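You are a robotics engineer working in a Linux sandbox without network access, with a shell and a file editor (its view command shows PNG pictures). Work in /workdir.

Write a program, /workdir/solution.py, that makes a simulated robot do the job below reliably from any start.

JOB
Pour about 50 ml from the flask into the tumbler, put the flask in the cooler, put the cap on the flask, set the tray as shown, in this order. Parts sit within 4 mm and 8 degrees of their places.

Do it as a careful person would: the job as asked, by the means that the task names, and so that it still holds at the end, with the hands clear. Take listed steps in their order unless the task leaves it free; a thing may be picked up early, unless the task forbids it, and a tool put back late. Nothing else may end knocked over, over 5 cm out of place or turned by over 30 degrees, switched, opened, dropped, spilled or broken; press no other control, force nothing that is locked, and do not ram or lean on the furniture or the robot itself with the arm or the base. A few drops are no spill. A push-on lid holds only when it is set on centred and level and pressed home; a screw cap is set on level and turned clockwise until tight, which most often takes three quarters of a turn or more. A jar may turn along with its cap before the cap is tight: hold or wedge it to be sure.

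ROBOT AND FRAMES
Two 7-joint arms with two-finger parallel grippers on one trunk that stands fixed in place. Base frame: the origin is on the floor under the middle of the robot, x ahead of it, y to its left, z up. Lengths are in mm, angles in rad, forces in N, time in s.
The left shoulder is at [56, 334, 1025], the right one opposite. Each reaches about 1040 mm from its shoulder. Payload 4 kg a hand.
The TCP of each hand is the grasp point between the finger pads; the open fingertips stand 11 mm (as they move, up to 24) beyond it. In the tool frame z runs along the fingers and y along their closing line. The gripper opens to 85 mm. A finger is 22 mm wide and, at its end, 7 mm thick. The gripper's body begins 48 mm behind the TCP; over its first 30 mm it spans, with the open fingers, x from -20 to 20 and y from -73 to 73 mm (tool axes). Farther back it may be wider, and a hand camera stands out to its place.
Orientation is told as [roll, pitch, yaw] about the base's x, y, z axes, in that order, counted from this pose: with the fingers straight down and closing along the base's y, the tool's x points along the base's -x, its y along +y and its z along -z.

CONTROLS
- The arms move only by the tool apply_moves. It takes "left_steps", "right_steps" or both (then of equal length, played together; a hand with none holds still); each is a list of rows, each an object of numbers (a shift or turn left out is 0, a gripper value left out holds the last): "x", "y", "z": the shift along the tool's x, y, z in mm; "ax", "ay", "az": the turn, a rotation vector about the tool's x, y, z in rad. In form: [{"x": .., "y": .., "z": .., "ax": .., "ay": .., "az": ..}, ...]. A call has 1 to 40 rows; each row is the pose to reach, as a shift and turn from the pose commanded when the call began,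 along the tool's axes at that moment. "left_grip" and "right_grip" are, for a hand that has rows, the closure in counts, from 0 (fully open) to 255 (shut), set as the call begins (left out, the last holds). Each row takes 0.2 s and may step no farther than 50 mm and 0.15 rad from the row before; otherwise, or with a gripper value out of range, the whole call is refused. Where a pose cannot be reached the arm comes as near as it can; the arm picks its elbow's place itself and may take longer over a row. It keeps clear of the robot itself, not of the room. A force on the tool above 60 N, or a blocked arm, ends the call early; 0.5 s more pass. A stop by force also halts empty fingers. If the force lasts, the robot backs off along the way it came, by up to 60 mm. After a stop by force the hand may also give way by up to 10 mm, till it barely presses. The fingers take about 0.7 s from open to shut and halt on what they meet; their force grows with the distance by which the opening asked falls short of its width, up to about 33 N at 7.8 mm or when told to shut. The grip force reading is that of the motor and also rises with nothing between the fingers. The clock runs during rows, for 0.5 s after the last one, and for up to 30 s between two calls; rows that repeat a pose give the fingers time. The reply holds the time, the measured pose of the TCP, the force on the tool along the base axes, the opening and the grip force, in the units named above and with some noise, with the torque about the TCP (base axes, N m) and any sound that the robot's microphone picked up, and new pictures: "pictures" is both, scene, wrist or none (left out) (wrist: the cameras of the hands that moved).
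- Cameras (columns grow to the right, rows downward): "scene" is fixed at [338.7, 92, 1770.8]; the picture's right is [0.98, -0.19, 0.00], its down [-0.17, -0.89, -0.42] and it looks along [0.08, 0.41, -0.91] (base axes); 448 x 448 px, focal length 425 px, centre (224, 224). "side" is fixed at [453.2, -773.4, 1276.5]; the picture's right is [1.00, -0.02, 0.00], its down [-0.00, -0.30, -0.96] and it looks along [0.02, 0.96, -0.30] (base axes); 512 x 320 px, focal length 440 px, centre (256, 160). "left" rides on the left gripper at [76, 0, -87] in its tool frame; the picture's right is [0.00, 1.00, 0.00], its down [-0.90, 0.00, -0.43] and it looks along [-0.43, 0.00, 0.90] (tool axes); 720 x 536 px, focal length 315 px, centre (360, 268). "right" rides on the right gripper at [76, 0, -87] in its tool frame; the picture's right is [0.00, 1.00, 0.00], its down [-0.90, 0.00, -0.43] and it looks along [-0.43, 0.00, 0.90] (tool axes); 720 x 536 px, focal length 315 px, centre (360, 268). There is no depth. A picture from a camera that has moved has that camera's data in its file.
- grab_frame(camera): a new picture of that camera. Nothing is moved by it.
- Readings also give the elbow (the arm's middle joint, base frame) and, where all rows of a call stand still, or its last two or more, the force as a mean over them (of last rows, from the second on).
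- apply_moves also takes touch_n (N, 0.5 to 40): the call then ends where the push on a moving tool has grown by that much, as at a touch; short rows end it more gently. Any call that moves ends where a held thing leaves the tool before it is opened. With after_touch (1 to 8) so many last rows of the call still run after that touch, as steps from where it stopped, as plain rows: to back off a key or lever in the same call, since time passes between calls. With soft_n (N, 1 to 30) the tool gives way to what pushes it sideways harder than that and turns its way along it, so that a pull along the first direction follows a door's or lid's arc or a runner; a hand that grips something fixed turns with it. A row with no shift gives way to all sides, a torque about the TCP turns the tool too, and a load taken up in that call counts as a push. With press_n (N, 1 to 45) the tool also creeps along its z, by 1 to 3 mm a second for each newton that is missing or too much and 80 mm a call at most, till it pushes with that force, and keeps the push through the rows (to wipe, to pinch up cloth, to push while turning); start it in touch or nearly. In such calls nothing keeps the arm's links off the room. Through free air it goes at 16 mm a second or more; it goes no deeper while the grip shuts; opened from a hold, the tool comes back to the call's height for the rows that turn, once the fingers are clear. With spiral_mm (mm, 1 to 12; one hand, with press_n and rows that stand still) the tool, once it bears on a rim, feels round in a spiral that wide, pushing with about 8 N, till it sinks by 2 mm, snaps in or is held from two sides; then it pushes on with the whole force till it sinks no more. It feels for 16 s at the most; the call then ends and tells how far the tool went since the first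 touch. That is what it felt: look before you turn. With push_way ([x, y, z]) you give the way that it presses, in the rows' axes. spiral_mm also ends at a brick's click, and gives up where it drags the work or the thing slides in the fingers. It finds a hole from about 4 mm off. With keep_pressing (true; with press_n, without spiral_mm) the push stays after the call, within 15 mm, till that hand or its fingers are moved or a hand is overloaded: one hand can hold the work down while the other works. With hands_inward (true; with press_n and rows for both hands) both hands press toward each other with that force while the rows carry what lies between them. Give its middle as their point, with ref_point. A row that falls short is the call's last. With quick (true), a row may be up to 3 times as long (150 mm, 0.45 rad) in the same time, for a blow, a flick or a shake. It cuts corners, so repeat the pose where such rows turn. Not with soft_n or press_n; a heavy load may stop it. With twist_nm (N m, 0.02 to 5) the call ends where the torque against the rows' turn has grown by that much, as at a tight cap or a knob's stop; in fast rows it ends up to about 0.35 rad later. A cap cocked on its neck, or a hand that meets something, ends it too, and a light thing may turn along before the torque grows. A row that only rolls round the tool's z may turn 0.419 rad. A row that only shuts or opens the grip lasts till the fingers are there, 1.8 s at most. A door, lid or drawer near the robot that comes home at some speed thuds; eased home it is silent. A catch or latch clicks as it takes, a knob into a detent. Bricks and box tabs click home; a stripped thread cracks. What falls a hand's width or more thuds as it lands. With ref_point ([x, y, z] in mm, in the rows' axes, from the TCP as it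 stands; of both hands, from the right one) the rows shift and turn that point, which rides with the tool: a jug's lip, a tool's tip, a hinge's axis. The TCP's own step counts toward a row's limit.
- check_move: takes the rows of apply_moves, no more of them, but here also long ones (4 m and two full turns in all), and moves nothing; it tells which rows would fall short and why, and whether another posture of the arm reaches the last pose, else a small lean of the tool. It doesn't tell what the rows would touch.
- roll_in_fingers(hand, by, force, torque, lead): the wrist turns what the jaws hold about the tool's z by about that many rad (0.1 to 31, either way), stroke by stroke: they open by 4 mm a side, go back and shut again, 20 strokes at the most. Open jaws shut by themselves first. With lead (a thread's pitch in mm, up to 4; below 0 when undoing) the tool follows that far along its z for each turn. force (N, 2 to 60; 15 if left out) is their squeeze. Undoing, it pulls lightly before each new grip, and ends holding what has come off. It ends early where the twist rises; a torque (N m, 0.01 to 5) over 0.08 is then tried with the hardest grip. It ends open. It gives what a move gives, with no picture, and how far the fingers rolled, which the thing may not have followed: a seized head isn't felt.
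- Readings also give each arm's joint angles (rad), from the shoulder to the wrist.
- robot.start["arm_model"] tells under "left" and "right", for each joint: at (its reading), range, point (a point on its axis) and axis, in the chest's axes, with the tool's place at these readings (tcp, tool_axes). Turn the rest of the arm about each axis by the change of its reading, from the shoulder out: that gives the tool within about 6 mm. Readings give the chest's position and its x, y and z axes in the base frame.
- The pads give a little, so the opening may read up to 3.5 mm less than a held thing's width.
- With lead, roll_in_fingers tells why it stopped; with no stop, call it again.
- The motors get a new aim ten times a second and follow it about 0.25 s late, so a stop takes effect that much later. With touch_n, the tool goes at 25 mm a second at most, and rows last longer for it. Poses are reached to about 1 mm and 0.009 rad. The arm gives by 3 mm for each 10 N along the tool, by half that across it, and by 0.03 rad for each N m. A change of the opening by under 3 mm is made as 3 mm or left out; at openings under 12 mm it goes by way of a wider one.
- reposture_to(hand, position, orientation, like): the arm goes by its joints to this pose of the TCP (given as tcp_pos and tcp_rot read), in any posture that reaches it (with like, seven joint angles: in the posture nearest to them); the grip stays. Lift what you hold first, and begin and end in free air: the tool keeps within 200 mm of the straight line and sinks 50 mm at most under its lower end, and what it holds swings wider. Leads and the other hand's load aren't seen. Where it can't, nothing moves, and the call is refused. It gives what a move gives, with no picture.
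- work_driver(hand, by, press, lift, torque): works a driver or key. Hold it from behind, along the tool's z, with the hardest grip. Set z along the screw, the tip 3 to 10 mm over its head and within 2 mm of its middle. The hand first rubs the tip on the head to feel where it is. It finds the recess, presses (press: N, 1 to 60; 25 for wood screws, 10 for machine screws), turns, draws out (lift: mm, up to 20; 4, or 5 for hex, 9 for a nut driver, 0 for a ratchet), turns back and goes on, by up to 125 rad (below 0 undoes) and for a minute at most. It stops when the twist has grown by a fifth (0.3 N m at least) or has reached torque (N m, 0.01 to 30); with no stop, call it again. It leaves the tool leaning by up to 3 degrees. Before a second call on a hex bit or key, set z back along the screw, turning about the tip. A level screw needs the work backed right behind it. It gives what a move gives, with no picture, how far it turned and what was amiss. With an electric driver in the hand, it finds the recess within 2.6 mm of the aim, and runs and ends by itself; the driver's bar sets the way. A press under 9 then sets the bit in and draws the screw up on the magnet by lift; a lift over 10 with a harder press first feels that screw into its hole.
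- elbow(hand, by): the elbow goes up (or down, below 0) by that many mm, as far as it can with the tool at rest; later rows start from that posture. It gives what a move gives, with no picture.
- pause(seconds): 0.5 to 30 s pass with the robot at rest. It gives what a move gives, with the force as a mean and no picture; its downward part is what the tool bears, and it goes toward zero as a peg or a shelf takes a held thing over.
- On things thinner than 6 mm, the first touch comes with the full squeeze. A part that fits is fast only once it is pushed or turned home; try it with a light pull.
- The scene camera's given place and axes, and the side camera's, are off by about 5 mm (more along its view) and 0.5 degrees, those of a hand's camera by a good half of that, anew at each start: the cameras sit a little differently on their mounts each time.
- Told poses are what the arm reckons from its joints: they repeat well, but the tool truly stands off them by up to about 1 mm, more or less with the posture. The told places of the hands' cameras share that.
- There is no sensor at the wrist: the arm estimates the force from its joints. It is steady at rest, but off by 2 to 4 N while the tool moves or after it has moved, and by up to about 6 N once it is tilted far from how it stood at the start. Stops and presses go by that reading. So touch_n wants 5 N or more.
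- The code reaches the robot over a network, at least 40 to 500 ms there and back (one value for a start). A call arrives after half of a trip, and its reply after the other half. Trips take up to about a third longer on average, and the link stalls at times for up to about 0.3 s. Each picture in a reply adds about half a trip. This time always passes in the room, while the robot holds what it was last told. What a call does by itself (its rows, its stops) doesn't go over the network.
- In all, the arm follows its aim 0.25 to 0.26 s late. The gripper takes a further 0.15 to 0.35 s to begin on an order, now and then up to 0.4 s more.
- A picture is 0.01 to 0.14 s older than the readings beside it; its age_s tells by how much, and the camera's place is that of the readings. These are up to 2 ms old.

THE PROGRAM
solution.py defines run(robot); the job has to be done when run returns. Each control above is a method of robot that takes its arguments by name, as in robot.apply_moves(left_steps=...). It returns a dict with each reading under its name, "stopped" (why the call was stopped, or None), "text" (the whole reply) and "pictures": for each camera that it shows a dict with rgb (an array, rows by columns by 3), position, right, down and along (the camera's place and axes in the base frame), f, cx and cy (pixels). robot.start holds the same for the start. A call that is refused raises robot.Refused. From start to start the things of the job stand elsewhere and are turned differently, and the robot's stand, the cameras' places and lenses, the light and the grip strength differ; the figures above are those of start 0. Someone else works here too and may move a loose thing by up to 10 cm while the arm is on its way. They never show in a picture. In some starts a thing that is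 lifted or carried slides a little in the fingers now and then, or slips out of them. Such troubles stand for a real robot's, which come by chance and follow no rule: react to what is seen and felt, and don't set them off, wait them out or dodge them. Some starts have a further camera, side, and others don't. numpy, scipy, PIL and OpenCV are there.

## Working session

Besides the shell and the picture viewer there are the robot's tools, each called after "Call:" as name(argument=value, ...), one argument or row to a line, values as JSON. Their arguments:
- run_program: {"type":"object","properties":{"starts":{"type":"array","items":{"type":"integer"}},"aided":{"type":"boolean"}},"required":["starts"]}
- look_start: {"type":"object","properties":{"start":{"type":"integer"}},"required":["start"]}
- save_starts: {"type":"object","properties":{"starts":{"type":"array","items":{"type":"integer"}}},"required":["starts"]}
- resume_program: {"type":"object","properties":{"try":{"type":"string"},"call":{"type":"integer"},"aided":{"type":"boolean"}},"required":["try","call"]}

Start 0 reads:
time_s: 0.0
left_tcp_pos: [170.6, 662.3, 1115.5]
left_tcp_rot: [0.0, 0.0, 0.0]
left_wrist_force: [0.0, 0.0, 0.0]
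left_wrist_torque: [0.0, 0.0, 0.0]
left_grip_width: 85.2
left_grip_force: 0.0
left_joint angles: [-0.723, 0.084, 0.592, 1.56, -0.047, 1.511, -1.827]
left_elbow: [85.0, 359.8, 1444.0]
right_tcp_pos: [372.6, 52.3, 1088.0]
right_tcp_rot: [0.0, 0.0, 0.0]
right_wrist_force: [0.0, 0.0, 0.0]
right_wrist_torque: [0.0, 0.0, 0.0]
right_grip_width: 85.2
right_grip_force: 0.0
right_joint angles: [0.892, 0.44, 0.014, 1.155, -0.007, 1.546, 2.264]
right_elbow: [177.1, -194.0, 1404.9]
chest position: [0.0, 0.0, 1024.8]
chest axes: [[1.0, 0.0, 0.0], [0.0, 1.0, 0.0], [0.0, 0.0, 1.0]]
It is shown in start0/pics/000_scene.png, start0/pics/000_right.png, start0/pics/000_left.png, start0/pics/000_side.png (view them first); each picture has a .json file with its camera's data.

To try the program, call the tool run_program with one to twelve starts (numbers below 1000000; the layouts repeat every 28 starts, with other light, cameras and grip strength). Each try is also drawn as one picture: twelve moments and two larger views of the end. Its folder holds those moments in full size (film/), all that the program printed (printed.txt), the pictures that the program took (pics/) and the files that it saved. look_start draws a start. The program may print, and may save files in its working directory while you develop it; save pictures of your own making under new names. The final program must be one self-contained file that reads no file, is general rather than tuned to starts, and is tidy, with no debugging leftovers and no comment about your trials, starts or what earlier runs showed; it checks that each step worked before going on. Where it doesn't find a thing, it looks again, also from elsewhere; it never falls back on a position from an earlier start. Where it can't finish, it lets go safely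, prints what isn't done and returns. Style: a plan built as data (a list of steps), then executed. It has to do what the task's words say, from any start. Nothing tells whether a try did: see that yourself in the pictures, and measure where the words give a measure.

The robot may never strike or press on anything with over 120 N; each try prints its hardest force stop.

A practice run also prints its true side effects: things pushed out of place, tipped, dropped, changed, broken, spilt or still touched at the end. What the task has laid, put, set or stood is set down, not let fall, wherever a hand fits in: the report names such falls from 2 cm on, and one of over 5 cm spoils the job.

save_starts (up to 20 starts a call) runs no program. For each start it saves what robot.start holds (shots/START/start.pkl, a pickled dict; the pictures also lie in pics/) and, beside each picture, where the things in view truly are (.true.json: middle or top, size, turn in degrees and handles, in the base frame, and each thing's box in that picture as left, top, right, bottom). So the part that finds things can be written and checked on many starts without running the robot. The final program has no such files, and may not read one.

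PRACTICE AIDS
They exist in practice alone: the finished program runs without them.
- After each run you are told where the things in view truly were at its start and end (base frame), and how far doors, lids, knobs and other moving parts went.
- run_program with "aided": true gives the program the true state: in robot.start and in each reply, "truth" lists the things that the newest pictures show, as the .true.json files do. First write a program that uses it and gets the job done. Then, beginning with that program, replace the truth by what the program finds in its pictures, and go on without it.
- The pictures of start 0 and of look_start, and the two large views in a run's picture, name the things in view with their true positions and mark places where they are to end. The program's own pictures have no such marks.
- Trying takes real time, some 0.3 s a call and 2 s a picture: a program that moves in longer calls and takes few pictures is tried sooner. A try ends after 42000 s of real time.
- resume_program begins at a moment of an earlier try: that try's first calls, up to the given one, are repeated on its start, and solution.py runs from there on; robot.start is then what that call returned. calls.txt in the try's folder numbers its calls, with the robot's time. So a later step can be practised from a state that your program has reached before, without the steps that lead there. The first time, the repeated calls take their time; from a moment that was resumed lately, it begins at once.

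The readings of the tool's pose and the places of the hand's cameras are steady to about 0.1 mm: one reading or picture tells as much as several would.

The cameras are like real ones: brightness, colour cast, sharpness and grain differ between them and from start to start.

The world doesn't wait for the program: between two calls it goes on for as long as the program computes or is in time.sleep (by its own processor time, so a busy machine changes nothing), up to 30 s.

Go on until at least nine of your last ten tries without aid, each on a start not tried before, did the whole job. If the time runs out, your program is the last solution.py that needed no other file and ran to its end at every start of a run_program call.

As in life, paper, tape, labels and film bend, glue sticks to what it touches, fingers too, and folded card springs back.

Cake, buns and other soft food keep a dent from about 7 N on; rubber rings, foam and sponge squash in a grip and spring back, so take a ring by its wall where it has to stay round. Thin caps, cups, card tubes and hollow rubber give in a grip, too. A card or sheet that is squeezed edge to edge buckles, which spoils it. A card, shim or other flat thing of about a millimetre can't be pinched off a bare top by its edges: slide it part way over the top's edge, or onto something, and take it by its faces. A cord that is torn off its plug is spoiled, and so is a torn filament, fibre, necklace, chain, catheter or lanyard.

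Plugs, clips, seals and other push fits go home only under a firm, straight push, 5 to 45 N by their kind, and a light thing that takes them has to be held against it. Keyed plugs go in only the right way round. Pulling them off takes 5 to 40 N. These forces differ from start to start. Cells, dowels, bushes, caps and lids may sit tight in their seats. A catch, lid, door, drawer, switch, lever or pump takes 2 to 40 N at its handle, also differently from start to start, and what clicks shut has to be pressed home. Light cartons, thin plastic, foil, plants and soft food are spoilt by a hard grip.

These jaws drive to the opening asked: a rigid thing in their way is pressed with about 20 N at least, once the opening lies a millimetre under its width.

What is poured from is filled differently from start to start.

```bash
cd /workdir; ls -laR . | head -50; cat start0/pics/*.json; nproc; free -g; python3 -V
```

```text
.:
total 16
drwxr-xr-x  4 agent agent 4096 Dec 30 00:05 .
drwxr-xr-x 22 root  root  4096 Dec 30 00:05 ..
drwxr-xr-x  2 agent agent 4096 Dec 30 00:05 pics
drwxr-xr-x  3 agent agent 4096 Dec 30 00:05 start0

./pics:
total 8
drwxr-xr-x 2 agent agent 4096 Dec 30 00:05 .
drwxr-xr-x 4 agent agent 4096 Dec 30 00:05 ..

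./start0:
total 12
drwxr-xr-x 3 agent agent 4096 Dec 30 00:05 .
drwxr-xr-x 4 agent agent 4096 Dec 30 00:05 ..
drwxr-xr-x 2 agent agent 4096 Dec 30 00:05 pics

./start0/pics:
total 1660
drwxr-xr-x 2 agent agent   4096 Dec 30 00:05 .
drwxr-xr-x 3 agent agent   4096 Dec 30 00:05 ..
-rw-r--r-- 1 agent agent    193 Jan  1  1970 000_left.json
-rw-r--r-- 1 agent agent 573446 Jan  1  1970 000_left.png
-rw-r--r-- 1 agent agent    194 Jan  1  1970 000_right.json
-rw-r--r-- 1 agent agent 554010 Jan  1  1970 000_right.png
-rw-r--r-- 1 agent agent    193 Jan  1  1970 000_scene.json
-rw-r--r-- 1 agent agent 283969 Jan  1  1970 000_scene.png
-rw-r--r-- 1 agent agent    197 Jan  1  1970 000_side.json
-rw-r--r-- 1 agent agent 253375 Jan  1  1970 000_side.png
{"position": [94.0, 662.3, 1202.6], "right": [0.0008, 1.0, -0.0003], "down": [0.9026, -0.0005, 0.4304], "along": [0.4304, -0.0005, -0.9026], "f": 315.3, "cx": 360.0, "cy": 268.0, "age_s": 0.12}{"position": [296.1, 52.1, 1174.9], "right": [0.0003, 1.0, -0.0003], "down": [0.9026, -0.0002, 0.4305], "along": [0.4305, -0.0005, -0.9026], "f": 315.3, "cx": 360.0, "cy": 268.0, "age_s": 0.105}{"position": [338.7, 92.0, 1770.8], "right": [0.9815, -0.1915, 0.0], "down": [-0.1739, -0.8912, -0.419], "along": [0.0802, 0.4112, -0.908], "f": 424.9, "cx": 224.0, "cy": 224.0, "age_s": 0.103}{"position": [453.2, -773.4, 1276.5], "right": [0.9999, -0.0163, 0.0], "down": [-0.0048, -0.2957, -0.9553], "along": [0.0156, 0.9552, -0.2957], "f": 439.6, "cx": 256.0, "cy": 160.0, "age_s": 0.111}2
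               total        used        free      shared  buff/cache   available
Mem:               3           0           3           0           0           3
Swap:              0           0           0
Python 3.13.15
```

View /workdir/start0/pics/000_scene.png

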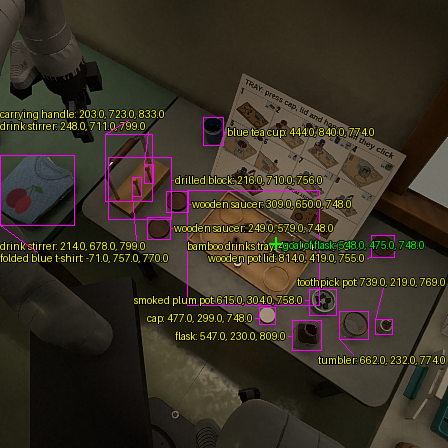

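View /workdir/start0/pics/000_right.png

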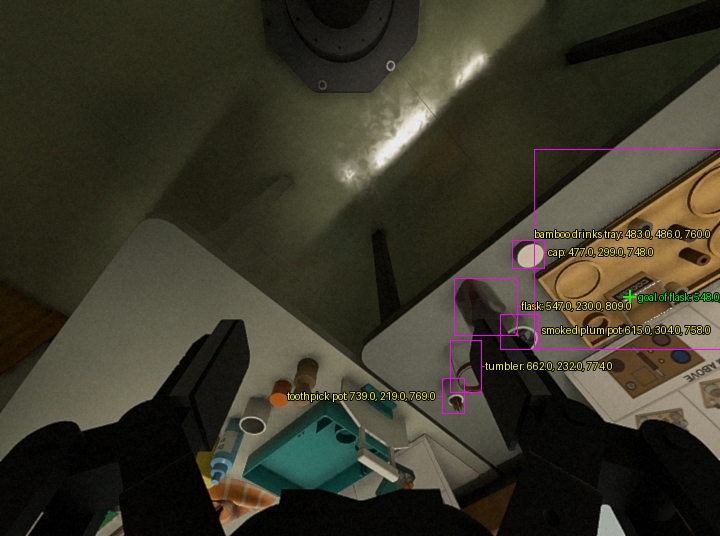

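View /workdir/start0/pics/000_left.png

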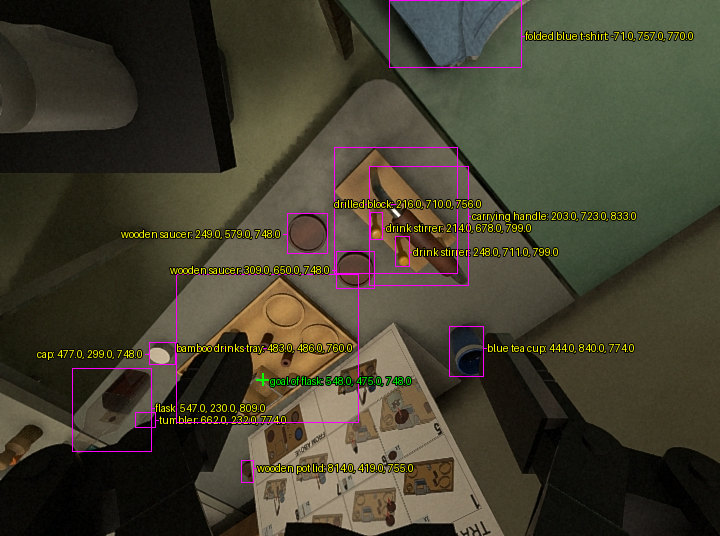

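View /workdir/start0/pics/000_side.png

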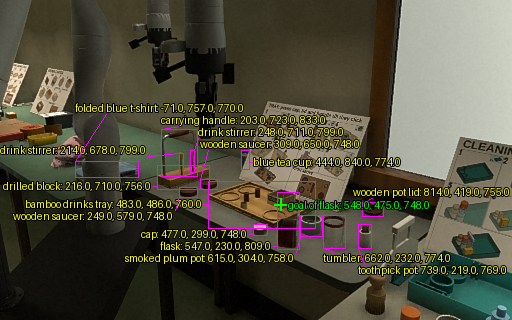

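Call:
save_starts(
  starts=[0,1,2,3,4,5,6,7,8,9,10,11,12,13],
)

```text
shots/0: start.pkl, pics/000_scene.true.json, pics/000_right.true.json, pics/000_left.true.json, pics/000_side.true.json
shots/1: start.pkl, pics/000_scene.true.json, pics/000_right.true.json, pics/000_left.true.json, pics/000_side.true.json
shots/2: start.pkl, pics/000_scene.true.json, pics/000_right.true.json, pics/000_left.true.json, pics/000_side.true.json
shots/3: start.pkl, pics/000_scene.true.json, pics/000_right.true.json, pics/000_left.true.json, pics/000_side.true.json
shots/4: start.pkl, pics/000_scene.true.json, pics/000_right.true.json, pics/000_left.true.json, pics/000_side.true.json
shots/5: start.pkl, pics/000_scene.true.json, pics/000_right.true.json, pics/000_left.true.json, pics/000_side.true.json
shots/6: start.pkl, pics/000_scene.true.json, pics/000_right.true.json, pics/000_left.true.json, pics/000_side.true.json
shots/7: start.pkl, pics/000_scene.true.json, pics/000_right.true.json, pics/000_left.true.json, pics/000_side.true.json
shots/8: start.pkl, pics/000_scene.true.json, pics/000_right.true.json, pics/000_left.true.json, pics/000_side.true.json
shots/9: start.pkl, pics/000_scene.true.json, pics/000_right.true.json, pics/000_left.true.json, pics/000_side.true.json
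shots/10: start.pkl, pics/000_scene.true.json, pics/000_right.true.json, pics/000_left.true.json, pics/000_side.true.json
shots/11: start.pkl, pics/000_scene.true.json, pics/000_right.true.json, pics/000_left.true.json, pics/000_side.true.json
shots/12: start.pkl, pics/000_scene.true.json, pics/000_right.true.json, pics/000_left.true.json, pics/000_side.true.json
shots/13: start.pkl, pics/000_scene.true.json, pics/000_right.true.json, pics/000_left.true.json, pics/000_side.true.json
```

```bash
cd /workdir; ls shots/0 shots/0/pics; cat shots/0/pics/000_scene.true.json; echo; python3 -c "
import pickle
d=pickle.load(open('shots/0/start.pkl','rb'))
for k,v in d.items():
    if k=='pictures':
        for c,p in v.items(): print(c,{a:(b.shape if hasattr(b,'shape') else b) for a,b in p.items()})
    else: print(k,v)
"; pip list 2>/dev/null
```

```text
shots/0:
pics
start.pkl

shots/0/pics:
000_left.json
000_left.png
000_left.true.json
000_right.json
000_right.png
000_right.true.json
000_scene.json
000_scene.png
000_scene.true.json
000_side.json
000_side.png
000_side.true.json
{"time_s": 0.0, "things": [{"name": "flask", "centre": [547.0, 230.0, 809.0], "size": [50.0, 50.0, 138.0], "yaw": 73.0, "tilt": 0, "foot_top_z": [740.0, 878.0], "box": [292, 320, 321, 350]}, {"name": "tumbler", "centre": [662.0, 232.0, 774.0], "size": [54.0, 53.0, 68.0], "yaw": -140.0, "tilt": 0, "foot_top_z": [740.0, 808.0], "box": [339, 311, 368, 339]}, {"name": "cooler", "top": [548.0, 475.0, 748.0], "size": [56.0, 56.0], "yaw": 133.0}, {"name": "bamboo drinks tray", "centre": [483.0, 486.0, 760.0], "size": [290.0, 180.0, 40.0], "yaw": -47.0, "tilt": 0, "foot_top_z": [740.0, 780.0], "box": [187, 190, 319, 305]}, {"name": "wooden saucer", "centre": [249.0, 579.0, 748.0], "size": [58.0, 58.0, 16.0], "yaw":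 128.0, "tilt": 0, "foot_top_z": [740.0, 756.0], "box": [147, 217, 170, 239]}, {"name": "wooden saucer", "centre": [309.0, 650.0, 748.0], "size": [58.0, 58.0, 16.0], "yaw": 89.0, "tilt": 0, "foot_top_z": [740.0, 756.0], "box": [166, 191, 188, 212]}, {"name": "blue tea cup", "centre": [444.0, 840.0, 774.0], "size": [54.0, 53.0, 68.0], "yaw": 106.0, "tilt": 0, "foot_top_z": [740.0, 808.0], "box": [203, 117, 223, 145]}, {"name": "drink stirrer", "centre": [214.0, 678.0, 799.0], "size": [13.0, 13.0, 108.0], "yaw": -45.0, "tilt": 0, "foot_top_z": [745.0, 853.0], "box": [132, 177, 141, 196]}, {"name": "drink stirrer", "centre": [248.0, 711.0, 799.0], "size": [13.0, 13.0, 108.0], "yaw": -45.0, "tilt": 0, "foot_top_z": [745.0, 853.0], "box": [144, 164, 153, 183]}, {"name": "smoked plum pot", "centre": [615.0, 304.0, 758.0], "size": [58.0, 58.0, 36.0], "yaw": 141.0, "tilt": 0, "foot_top_z": [740.0, 776.0], "box": [309, 289, 336, 315]}, {"name": "toothpick pot", "centre": [739.0, 219.0, 769.0], "size": [28.0, 28.0, 58.0], "yaw": 117.0, "tilt": 0, "foot_top_z": [740.0, 798.0], "box": [375, 319, 392, 334]}, {"name": "wooden pot lid", "centre": [814.0, 419.0, 755.0], "size": [58.0, 58.0, 30.0], "yaw": -99.0, "tilt": 0, "foot_top_z": [740.0, 771.0], "box": [371, 235, 394, 257]}, {"name": "carrying handle", "centre": [203.0, 723.0, 833.0], "size": [21.0, 149.0, 176.0], "yaw": -45.0, "tilt": 0, "foot_top_z": [745.0, 920.0], "box": [105, 134, 152, 201]}, {"name": "drilled block", "centre": [216.0, 710.0, 756.0], "size": [170.0, 76.0, 32.0], "yaw": 45.0, "tilt": 0, "foot_top_z": [740.0, 772.0], "box": [108, 157, 171, 219]}, {"name": "cap", "centre": [477.0, 299.0, 748.0], "size": [37.0, 37.0, 17.0], "yaw": -175.0, "tilt": 0, "foot_top_z": [740.0, 757.0], "box": [259, 307, 275, 324]}, {"name":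 "folded blue t-shirt", "centre": [-71.0, 757.0, 770.0], "size": [180.0, 199.0, 20.0], "yaw": -44.0, "tilt": 0, "foot_top_z": [760.0, 781.0], "box": [0, 155, 74, 225]}]}
stopped None
text time_s: 0.0
left_tcp_pos: [170.6, 662.3, 1115.5]
left_tcp_rot: [0.0, 0.0, 0.0]
left_wrist_force: [0.0, 0.0, 0.0]
left_wrist_torque: [0.0, 0.0, 0.0]
left_grip_width: 85.2
left_grip_force: 0.0
left_joint angles: [-0.723, 0.084, 0.592, 1.56, -0.047, 1.511, -1.827]
left_elbow: [85.0, 359.8, 1444.0]
right_tcp_pos: [372.6, 52.3, 1088.0]
right_tcp_rot: [0.0, 0.0, 0.0]
right_wrist_force: [0.0, 0.0, 0.0]
right_wrist_torque: [0.0, 0.0, 0.0]
right_grip_width: 85.2
right_grip_force: 0.0
right_joint angles: [0.892, 0.44, 0.014, 1.155, -0.007, 1.546, 2.264]
right_elbow: [177.1, -194.0, 1404.9]
chest position: [0.0, 0.0, 1024.8]
chest axes: [[1.0, 0.0, 0.0], [0.0, 1.0, 0.0], [0.0, 0.0, 1.0]]
time_s 0.0
left_tcp_pos [170.6, 662.3, 1115.5]
left_tcp_rot [0.0, 0.0, 0.0]
left_wrist_force [0.0, 0.0, 0.0]
left_wrist_torque [0.0, 0.0, 0.0]
left_grip_width 85.2
left_grip_force 0.0
left_joint angles [-0.723, 0.084, 0.592, 1.56, -0.047, 1.511, -1.827]
left_elbow [85.0, 359.8, 1444.0]
right_tcp_pos [372.6, 52.3, 1088.0]
right_tcp_rot [0.0, 0.0, 0.0]
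right_wrist_force [0.0, 0.0, 0.0]
right_wrist_torque [0.0, 0.0, 0.0]
right_grip_width 85.2
right_grip_force 0.0
right_joint angles [0.892, 0.44, 0.014, 1.155, -0.007, 1.546, 2.264]
right_elbow [177.1, -194.0, 1404.9]
chest position [0.0, 0.0, 1024.8]
chest axes [[1.0, 0.0, 0.0], [0.0, 1.0, 0.0], [0.0, 0.0, 1.0]]
scene {'position': (3,), 'right': (3,), 'down': (3,), 'along': (3,), 'f': 424.9, 'cx': 224.0, 'cy': 224.0, 'age_s': 0.103, 'rgb': (448, 448, 3)}
right {'position': (3,), 'right': (3,), 'down': (3,), 'along': (3,), 'f': 315.3, 'cx': 360.0, 'cy': 268.0, 'age_s': 0.105, 'rgb': (536, 720, 3)}
left {'position': (3,), 'right': (3,), 'down': (3,), 'along': (3,), 'f': 315.3, 'cx': 360.0, 'cy': 268.0, 'age_s': 0.12, 'rgb': (536, 720, 3)}
side {'position': (3,), 'right': (3,), 'down': (3,), 'along': (3,), 'f': 439.6, 'cx': 256.0, 'cy': 160.0, 'age_s': 0.111, 'rgb': (320, 512, 3)}
arm_model {'left': {'at': [-0.72274, 0.08343, 0.59079, 1.56032, -0.04625, 1.51198, -1.82719], 'range': [[-3.05433, 3.05433], [-2.19911, 2.19911], [-3.05433, 3.05433], [0.03491, 2.53073], [-3.05433, 3.05433], [-2.04204, 2.04204], [-3.05433, 3.05433]], 'point': [[60.0, 330.0, -128.4], [56.4, 334.0, 0.0], [65.4, 350.4, 209.6], [84.7, 360.4, 419.0], [143.5, 560.0, 406.5], [170.5, 662.3, 400.2], [170.6, 662.3, 232.8]], 'axis': [[0.0, 0.0, -1.0], [-0.6615, 0.75, 0.0], [0.0625, 0.0551, 0.9965], [-0.9657, 0.2556, 0.0464], [0.2528, 0.9657, -0.0588], [-0.9674, 0.2533, 0.0002], [-0.0002, 0.0001, -1.0]], 'slides': [False, False, False, False, False, False, False], 'tcp': [170.6, 662.3, 90.7], 'tool_axes': [[-1.0, -0.0003, 0.0002], [-0.0003, 1.0, 0.0001], [-0.0002, 0.0001, -1.0]]}, 'right': {'at': [0.89117, 0.44052, 0.01466, 1.15541, -0.00681, 1.54584, 2.26439], 'range': [[-3.05433, 3.05433], [-2.19911, 2.19911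], [-3.05433, 3.05433], [0.03491, 2.53073], [-3.05433, 3.05433], [-2.04204, 2.04204], [-3.05433, 3.05433]], 'point': [[60.0, -330.0, -128.4], [64.2, -333.4, 0.0], [125.5, -267.6, 190.3], [177.0, -193.8, 380.5], [305.3, -29.4, 375.3], [372.8, 52.2, 372.6], [372.6, 52.3, 205.2]], 'axis': [[0.0, 0.0, 1.0], [-0.7778, 0.6286, 0.0], [-0.268, -0.3317, -0.9045], [-0.7693, 0.6389, -0.0063], [-0.6388, -0.769, 0.0251], [-0.7692, 0.639, 0.0006], [0.0005, -0.0003, 1.0]], 'slides': [False, False, False, False, False, False, False], 'tcp': [372.5, 52.3, 63.1], 'tool_axes': [[-1.0, -0.0004, 0.0005], [-0.0004, 1.0, 0.0003], [-0.0005, 0.0003, -1.0]]}}
```

```bash
cd /workdir; mkdir -p tmp; cat > mont.py <<'E'
import pickle,sys,numpy as np,cv2,json,os
def ld(s): return pickle.load(open(f'shots/{s}/start.pkl','rb'))
if __name__=='__main__':
    ims=[]
    for s in range(12):
        d=ld(s); im=d['pictures']['scene']['rgb'].copy()
        cv2.putText(im,str(s),(5,20),0,0.7,(255,255,0),2); ims.append(im)
    m=np.vstack([np.hstack(ims[i:i+4]) for i in (0,4,8)])
    cv2.imwrite('tmp/m.png',m[...,::-1])
E
python3 mont.py; python3 -c "
import json,glob
from mont import ld
for s in range(14):
    d=ld(s)
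    print('==',s,list(d['pictures']),d['left_tcp_pos'],d['right_tcp_pos'],d['chest position'],d['pictures']['scene']['position'],d['pictures']['scene']['f'],d['pictures']['left']['f'])
    T={}
    for f in glob.glob(f'shots/{s}/pics/*.true.json'):
        for t in json.load(open(f))['things']:
            T[(t['name'],tuple(t.get('centre',t.get('top'))))]=t
    for k in sorted(T): t=T[k]; print('  ',k,t['size'],t['yaw'],t.get('foot_top_z'))
" | head -150; python3 -c "import cv2,scipy,numpy;print(cv2.__version__,scipy.__version__,numpy.__version__)"; python3 -c "import sklearn"; python3 -c "import torch"; python3 -c "import matplotlib"; which gcc g++ cc
```

```text
== 0 ['scene', 'right', 'left', 'side'] [170.6, 662.3, 1115.5] [372.6, 52.3, 1088.0] [0.0, 0.0, 1024.8] [ 338.7   92.  1770.8] 424.9 315.3
   ('bamboo drinks tray', (483.0, 486.0, 760.0)) [290.0, 180.0, 40.0] -47.0 [740.0, 780.0]
   ('blue tea cup', (444.0, 840.0, 774.0)) [54.0, 53.0, 68.0] 106.0 [740.0, 808.0]
   ('cap', (477.0, 299.0, 748.0)) [37.0, 37.0, 17.0] -175.0 [740.0, 757.0]
   ('carrying handle', (203.0, 723.0, 833.0)) [21.0, 149.0, 176.0] -45.0 [745.0, 920.0]
   ('cooler', (548.0, 475.0, 748.0)) [56.0, 56.0] 133.0 None
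   ('drilled block', (216.0, 710.0, 756.0)) [170.0, 76.0, 32.0] 45.0 [740.0, 772.0]
   ('drink stirrer', (214.0, 678.0, 799.0)) [13.0, 13.0, 108.0] -45.0 [745.0, 853.0]
   ('drink stirrer', (248.0, 711.0, 799.0)) [13.0, 13.0, 108.0] -45.0 [745.0, 853.0]
   ('flask', (547.0, 230.0, 809.0)) [50.0, 50.0, 138.0] 73.0 [740.0, 878.0]
   ('folded blue t-shirt', (-71.0, 757.0, 770.0)) [180.0, 199.0, 20.0] -44.0 [760.0, 781.0]
   ('smoked plum pot', (615.0, 304.0, 758.0)) [58.0, 58.0, 36.0] 141.0 [740.0, 776.0]
   ('toothpick pot', (739.0, 219.0, 769.0)) [28.0, 28.0, 58.0] 117.0 [740.0, 798.0]
   ('tumbler', (662.0, 232.0, 774.0)) [54.0, 53.0, 68.0] -140.0 [740.0, 808.0]
   ('wooden pot lid', (814.0, 419.0, 755.0)) [58.0, 58.0, 30.0] -99.0 [740.0, 771.0]
   ('wooden saucer', (249.0, 579.0, 748.0)) [58.0, 58.0, 16.0] 128.0 [740.0, 756.0]
   ('wooden saucer', (309.0, 650.0, 748.0)) [58.0, 58.0, 16.0] 89.0 [740.0, 756.0]
== 1 ['scene', 'right', 'left', 'side'] [374.3, -40.2, 1133.4] [383.1, -541.7, 1150.0] [-0.2, 0.2, 1024.9] [ 436.2 -692.9 1877.3] 403.3 315.3
   ('bamboo drinks tray', (458.0, -474.0, 760.0)) [290.0, 180.0, 40.0] -137.0 [740.0, 780.0]
   ('blue tea cup', (827.0, -399.0, 774.0)) [54.0, 53.0, 68.0] -101.0 [740.0, 808.0]
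   ('carrying handle', (684.0, -210.0, 833.0)) [21.0, 149.0, 176.0] -133.0 [745.0, 920.0]
   ('cooler', (447.0, -539.0, 748.0)) [56.0, 56.0] 43.0 None
   ('drink stirrer', (640.0, -223.0, 799.0)) [13.0, 13.0, 108.0] -133.0 [745.0, 853.0]
   ('drink stirrer', (675.0, -255.0, 799.0)) [13.0, 13.0, 108.0] -133.0 [745.0, 853.0]
   ('flask', (387.0, -817.0, 809.0)) [50.0, 50.0, 138.0] 178.0 [740.0, 878.0]
   ('leaflet', (629.0, -624.0, 873.0)) [420.0, 193.0, 265.0] -137.0 [740.0, 1005.0]
   ('smoked plum pot', (346.0, -649.0, 758.0)) [58.0, 58.0, 36.0] -71.0 [740.0, 776.0]
   ('toothpick pot', (237.0, -737.0, 769.0)) [28.0, 28.0, 58.0] 54.0 [740.0, 798.0]
   ('tumbler', (247.0, -573.0, 774.0)) [54.0, 53.0, 68.0] -6.0 [740.0, 808.0]
   ('wooden pot lid', (293.0, -841.0, 755.0)) [58.0, 58.0, 30.0] 55.0 [740.0, 771.0]
   ('wooden saucer', (649.0, -374.0, 748.0)) [58.0, 58.0, 16.0] 130.0 [740.0, 756.0]
   ('wooden saucer', (731.0, -149.0, 748.0)) [58.0, 58.0, 16.0] 45.0 [740.0, 756.0]
== 2 ['scene', 'right', 'left', 'side'] [396.1, 486.1, 1123.2] [370.4, 63.5, 1121.2] [-0.1, -0.0, 1024.7] [ 584.5  528.9 2183.5] 514.4 315.3
   ('bamboo drinks tray', (421.0, 479.0, 760.0)) [290.0, 180.0, 40.0] -49.0 [740.0, 780.0]
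   ('blue tea cup', (359.0, 712.0, 774.0)) [54.0, 53.0, 68.0] -43.0 [740.0, 808.0]
   ('cap', (547.0, 225.0, 748.0)) [37.0, 37.0, 17.0] 18.0 [740.0, 757.0]
   ('carrying handle', (248.0, 841.0, 833.0)) [21.0, 149.0, 176.0] -61.0 [745.0, 920.0]
   ('cooler', (486.0, 465.0, 748.0)) [56.0, 56.0] 131.0 None
   ('drink stirrer', (247.0, 795.0, 799.0)) [13.0, 13.0, 108.0] -61.0 [745.0, 853.0]
   ('drink stirrer', (289.0, 818.0, 799.0)) [13.0, 13.0, 108.0] -61.0 [745.0, 853.0]
   ('flask', (644.0, 246.0, 809.0)) [50.0, 50.0, 138.0] 130.0 [740.0, 878.0]
   ('leaflet', (601.0, 668.0, 873.0)) [420.0, 193.0, 265.0] -45.0 [740.0, 1005.0]
   ('smoked plum pot', (557.0, 329.0, 758.0)) [58.0, 58.0, 36.0] -55.0 [740.0, 776.0]
   ('toothpick pot', (626.0, 406.0, 769.0)) [28.0, 28.0, 58.0] -54.0 [740.0, 798.0]
   ('tumbler', (757.0, 267.0, 774.0)) [54.0, 53.0, 68.0] -36.0 [740.0, 808.0]
   ('wooden pot lid', (726.0, 406.0, 755.0)) [58.0, 58.0, 30.0] 19.0 [740.0, 771.0]
   ('wooden saucer', (209.0, 592.0, 748.0)) [58.0, 58.0, 16.0] 175.0 [740.0, 756.0]
   ('wooden saucer', (291.0, 653.0, 748.0)) [58.0, 58.0, 16.0] -75.0 [740.0, 756.0]
== 3 ['scene', 'right', 'left', 'side'] [454.7, 71.2, 1109.4] [365.4, -279.5, 1149.6] [0.1, -0.1, 1024.7] [ 549.  -339.7 1827.1] 368.2 315.3
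   ('bamboo drinks tray', (647.0, -86.0, 760.0)) [290.0, 180.0, 40.0] -81.0 [740.0, 780.0]
   ('blue tea cup', (876.0, 193.0, 774.0)) [54.0, 53.0, 68.0] 66.0 [740.0, 808.0]
   ('carrying handle', (665.0, 249.0, 833.0)) [21.0, 149.0, 176.0] -88.0 [745.0, 920.0]
   ('cooler', (694.0, -131.0, 748.0)) [56.0, 56.0] 99.0 None
   ('drilled block', (665.0, 231.0, 756.0)) [170.0, 76.0, 32.0] 2.0 [740.0, 772.0]
   ('drink stirrer', (642.0, 208.0, 799.0)) [13.0, 13.0, 108.0] -88.0 [745.0, 853.0]
   ('drink stirrer', (690.0, 210.0, 799.0)) [13.0, 13.0, 108.0] -88.0 [745.0, 853.0]
   ('flask', (617.0, -476.0, 809.0)) [50.0, 50.0, 138.0] -7.0 [740.0, 878.0]
   ('smoked plum pot', (642.0, -385.0, 758.0)) [58.0, 58.0, 36.0] 129.0 [740.0, 776.0]
   ('toothpick pot', (699.0, -286.0, 769.0)) [28.0, 28.0, 58.0] 66.0 [740.0, 798.0]
   ('tumbler', (582.0, -298.0, 774.0)) [54.0, 53.0, 68.0] -170.0 [740.0, 808.0]
   ('wooden pot lid', (821.0, -423.0, 755.0)) [58.0, 58.0, 30.0] 101.0 [740.0, 771.0]
   ('wooden saucer', (588.0, 129.0, 748.0)) [58.0, 58.0, 16.0] -98.0 [740.0, 756.0]
   ('wooden saucer', (674.0, 129.0, 748.0)) [58.0, 58.0, 16.0] 91.0 [740.0, 756.0]
== 4 ['scene', 'right', 'left', 'side'] [458.6, 31.8, 1186.9] [453.4, -300.2, 1103.1] [-0.1, -0.0, 1024.9] [ 547.8 -245.7 2235.7] 615.4 315.3
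   ('bamboo drinks tray', (665.0, -54.0, 760.0)) [290.0, 180.0, 40.0] -80.0 [740.0, 780.0]
   ('blue tea cup', (823.0, 258.0, 774.0)) [54.0, 53.0, 68.0] 129.0 [740.0, 808.0]
   ('cap', (555.0, -460.0, 748.0)) [37.0, 37.0, 17.0] -166.0 [740.0, 757.0]
   ('carrying handle', (620.0, 305.0, 833.0)) [21.0, 149.0, 176.0] -81.0 [745.0, 920.0]
   ('cooler', (713.0, -99.0, 748.0)) [56.0, 56.0] 100.0 None
   ('drink stirrer', (603.0, 262.0, 799.0)) [13.0, 13.0, 108.0] -81.0 [745.0, 853.0]
   ('drink stirrer', (650.0, 269.0, 799.0)) [13.0, 13.0, 108.0] -81.0 [745.0, 853.0]
   ('flask', (574.0, -392.0, 809.0)) [50.0, 50.0, 138.0] 175.0 [740.0, 878.0]
   ('handle divider', (610.0, -545.0, 809.0)) [14.0, 170.0, 128.0] -90.0 [745.0, 873.0]
   ('scrubbing brush', (465.0, -570.0, 779.0)) [37.0, 37.0, 78.0] -90.0 [740.0, 818.0]
   ('smoked plum pot', (684.0, -323.0, 758.0)) [58.0, 58.0, 36.0] -123.0 [740.0, 776.0]
   ('toothpick pot', (705.0, -437.0, 769.0)) [28.0, 28.0, 58.0] 134.0 [740.0, 798.0]
   ('tumbler', (562.0, -265.0, 774.0)) [54.0, 53.0, 68.0] 22.0 [740.0, 808.0]
   ('wooden pot lid', (856.0, -370.0, 755.0)) [58.0, 58.0, 30.0] 69.0 [740.0, 771.0]
   ('wooden saucer', (588.0, 168.0, 748.0)) [58.0, 58.0, 16.0] 85.0 [740.0, 756.0]
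   ('wooden saucer', (731.0, 156.0, 748.0)) [58.0, 58.0, 16.0] -106.0 [740.0, 756.0]
== 5 ['scene', 'right', 'left', 'side'] [455.2, 66.4, 1094.7] [373.3, -268.4, 1170.5] [-0.0, 0.0, 1024.8] [ 503.3 -463.6 1812.3] 423.0 315.3
   ('bamboo drinks tray', (570.0, -95.0, 760.0)) [290.0, 180.0, 40.0] -90.0 [740.0, 780.0]
   ('blue tea cup', (623.0, 111.0, 774.0)) [54.0, 53.0, 68.0] 163.0 [740.0, 808.0]
   ('cap', (432.0, -238.0, 748.0)) [37.0, 37.0, 17.0] 160.0 [740.0, 757.0]
   ('carrying handle', (579.0, 276.0, 833.0)) [21.0, 149.0, 176.0] -85.0 [745.0, 920.0]
   ('cooler', (610.0, -147.0, 748.0)) [56.0, 56.0] 90.0 None
   ('drilled block', (580.0, 258.0, 756.0)) [170.0, 76.0, 32.0] 5.0 [740.0, 772.0]
   ('drink stirrer', (558.0, 234.0, 799.0)) [13.0, 13.0, 108.0] -85.0 [745.0, 853.0]
   ('drink stirrer', (606.0, 238.0, 799.0)) [13.0, 13.0, 108.0] -85.0 [745.0, 853.0]
   ('flask', (456.0, -455.0, 809.0)) [50.0, 50.0, 138.0] 178.0 [740.0, 878.0]
   ('smoked plum pot', (591.0, -366.0, 758.0)) [58.0, 58.0, 36.0] 175.0 [740.0, 776.0]
   ('toothpick pot', (445.0, -62.0, 769.0)) [28.0, 28.0, 58.0] -11.0 [740.0, 798.0]
   ('tumbler', (506.0, -358.0, 774.0)) [54.0, 53.0, 68.0] 174.0 [740.0, 808.0]
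   ('wooden pot lid', (595.0, -469.0, 755.0)) [58.0, 58.0, 30.0] 29.0 [740.0, 771.0]
   ('wooden saucer', (415.0, 32.0, 748.0)) [58.0, 58.0, 16.0] -75.0 [740.0, 756.0]
   ('wooden saucer', (534.0, 112.0, 748.0)) [58.0, 58.0, 16.0] 112.0 [740.0, 756.0]
== 6 ['scene', 'right', 'left', 'side'] [464.5, 579.2, 1058.1] [435.1, -324.9, 1106.8] [-0.3, 0.0, 1024.7] [ 448.9 -237.5 2264.2] 615.0 315.3
   ('bamboo drinks tray', (670.0, -45.0, 760.0)) [290.0, 180.0, 40.0] -90.0 [740.0, 780.0]
   ('blue tea cup', (877.0, 244.0, 774.0)) [54.0, 53.0, 68.0] 139.0 [740.0, 808.0]
   ('carrying handle', (632.0, 302.0, 833.0)) [21.0, 149.0, 176.0] -89.0 [745.0, 920.0]
   ('cooler', (710.0, -97.0, 748.0)) [56.0, 56.0] 90.0 None
   ('drink stirrer', (609.0, 261.0, 799.0)) [13.0, 13.0, 108.0] -89.0 [745.0, 853.0]
   ('drink stirrer', (657.0, 262.0, 799.0)) [13.0, 13.0, 108.0] -89.0 [745.0, 853.0]
   ('flask', (556.0, -338.0, 809.0)) [50.0, 50.0, 138.0] -29.0 [740.0, 878.0]
   ('folded blue t-shirt', (485.0, 536.0, 770.0)) [180.0, 199.0, 20.0] -89.0 [760.0, 781.0]
   ('folded white t-shirt', (491.0, 542.0, 750.0)) [180.0, 199.0, 20.0] -91.0 [737.0, 762.0]
4.12.0 1.16.1 2.3.5Traceback (most recent call last):
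  File "<string>", line 11, in <module>
    for k in sorted(T): t=T[k]; print('  ',k,t['size'],t['yaw'],t.get('foot_top_z'))
                                             ~^^^^^^^^
KeyError: 'size'
Traceback (most recent call last):
  File "<string>", line 1, in <module>
    import sklearn
ModuleNotFoundError: No module named 'sklearn'
Traceback (most recent call last):
  File "<string>", line 1, in <module>
    import torch
ModuleNotFoundError: No module named 'torch'
Traceback (most recent call last):
  File "<string>", line 1, in <module>
    import matplotlib
ModuleNotFoundError: No module named 'matplotlib'
which: no gcc in (/usr/local/sbin:/usr/local/bin:/usr/sbin:/usr/bin:/sbin:/bin)
which: no g++ in (/usr/local/sbin:/usr/local/bin:/usr/sbin:/usr/bin:/sbin:/bin)
which: no cc in (/usr/local/sbin:/usr/local/bin:/usr/sbin:/usr/bin:/sbin:/bin)
```

View /workdir/tmp/m.png

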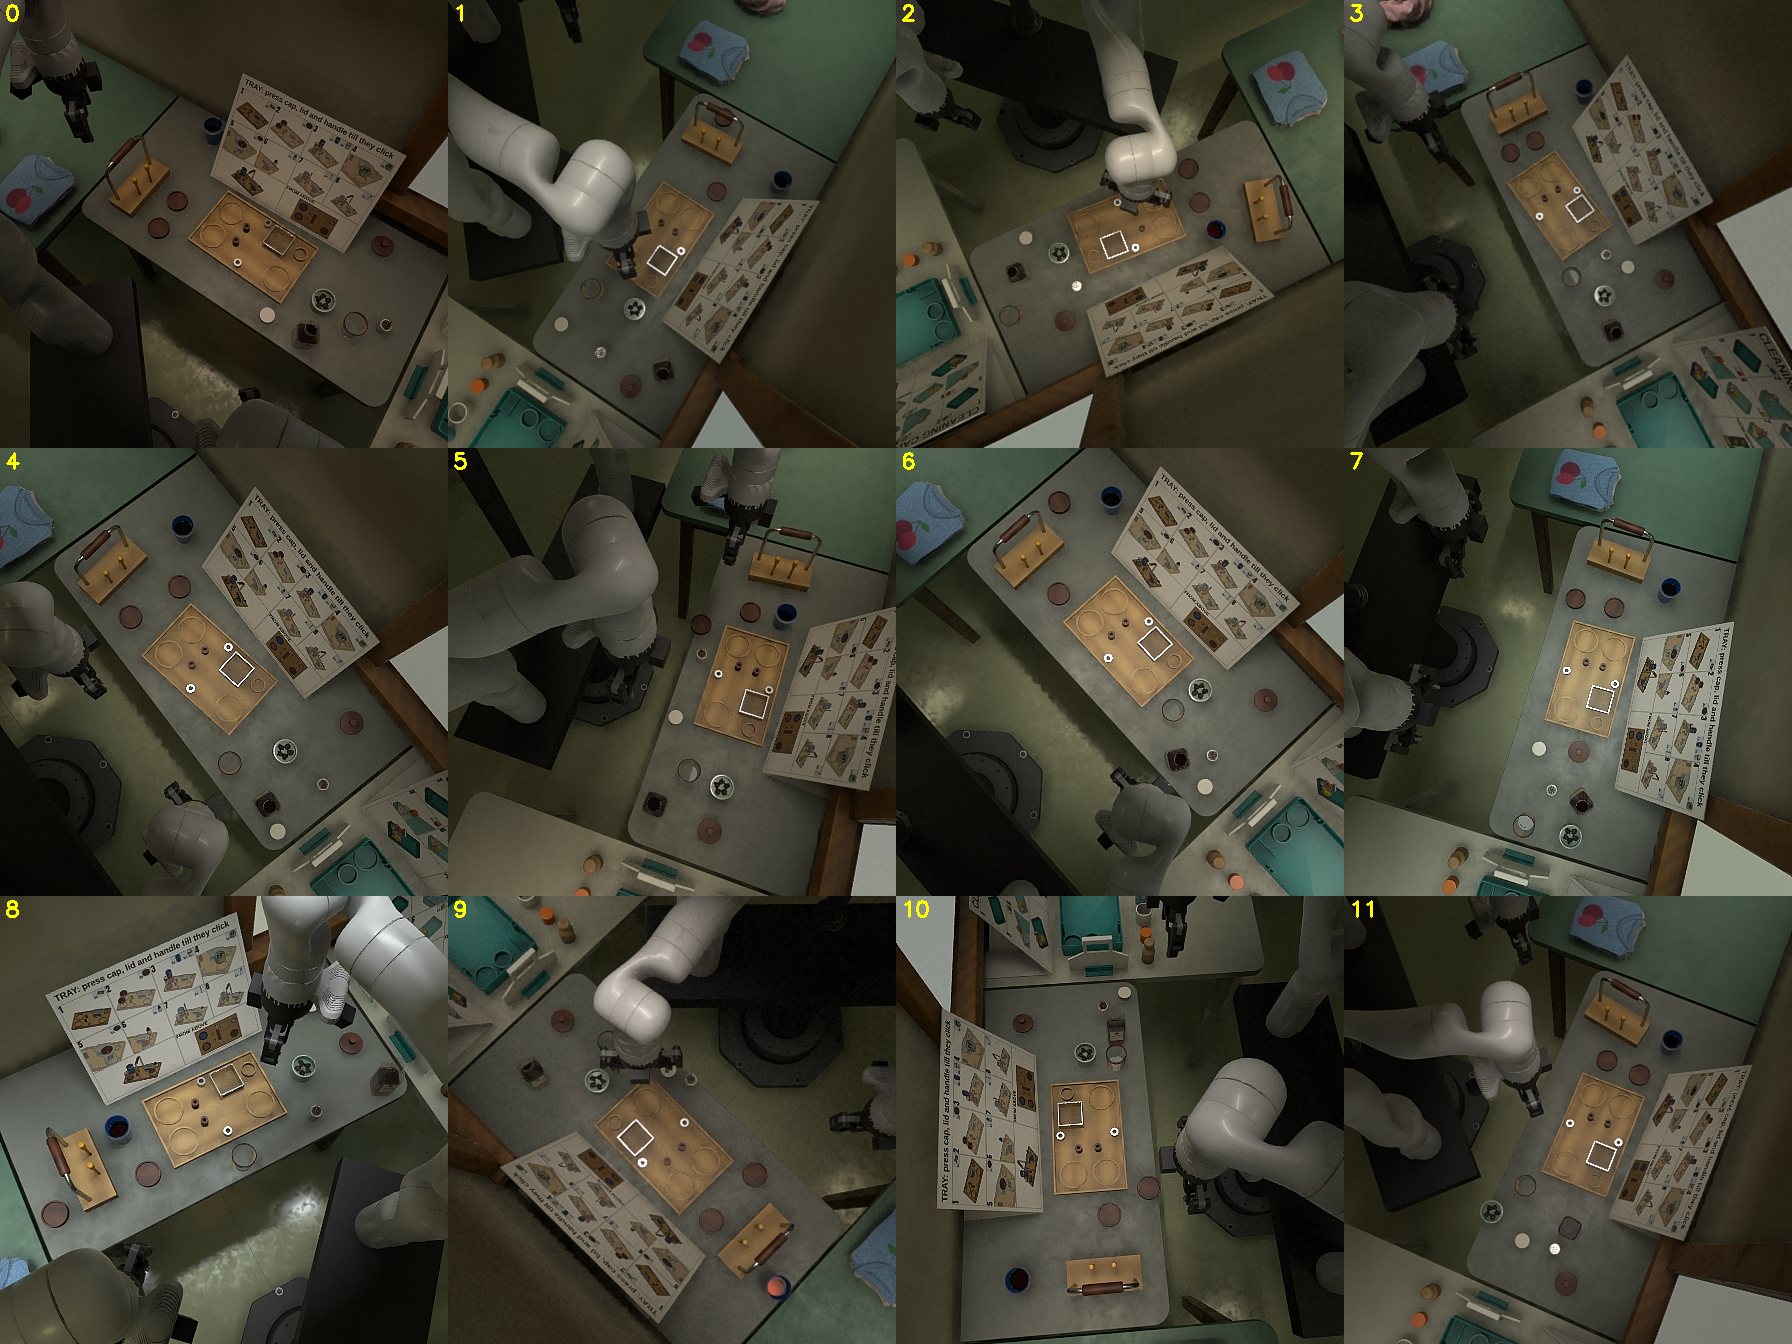

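Call:
save_starts(
  starts=[14,15,16,17,18,19,20,21,22,23,24,25,26,27],
)

```text
shots/14: start.pkl, pics/000_scene.true.json, pics/000_right.true.json, pics/000_left.true.json, pics/000_side.true.json
shots/15: start.pkl, pics/000_scene.true.json, pics/000_right.true.json, pics/000_left.true.json, pics/000_side.true.json
shots/16: start.pkl, pics/000_scene.true.json, pics/000_right.true.json, pics/000_left.true.json, pics/000_side.true.json
shots/17: start.pkl, pics/000_scene.true.json, pics/000_right.true.json, pics/000_left.true.json, pics/000_side.true.json
shots/18: start.pkl, pics/000_scene.true.json, pics/000_right.true.json, pics/000_left.true.json, pics/000_side.true.json
shots/19: start.pkl, pics/000_scene.true.json, pics/000_right.true.json, pics/000_left.true.json, pics/000_side.true.json
shots/20: start.pkl, pics/000_scene.true.json, pics/000_right.true.json, pics/000_left.true.json, pics/000_side.true.json
shots/21: start.pkl, pics/000_scene.true.json, pics/000_right.true.json, pics/000_left.true.json, pics/000_side.true.json
shots/22: start.pkl, pics/000_scene.true.json, pics/000_right.true.json, pics/000_left.true.json, pics/000_side.true.json
shots/23: start.pkl, pics/000_scene.true.json, pics/000_right.true.json, pics/000_left.true.json, pics/000_side.true.json
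shots/24: start.pkl, pics/000_scene.true.json, pics/000_right.true.json, pics/000_left.true.json, pics/000_side.true.json
shots/25: start.pkl, pics/000_scene.true.json, pics/000_right.true.json, pics/000_left.true.json, pics/000_side.true.json
shots/26: start.pkl, pics/000_scene.true.json, pics/000_right.true.json, pics/000_left.true.json, pics/000_side.true.json
shots/27: start.pkl, pics/000_scene.true.json, pics/000_right.true.json, pics/000_left.true.json, pics/000_side.true.json
```

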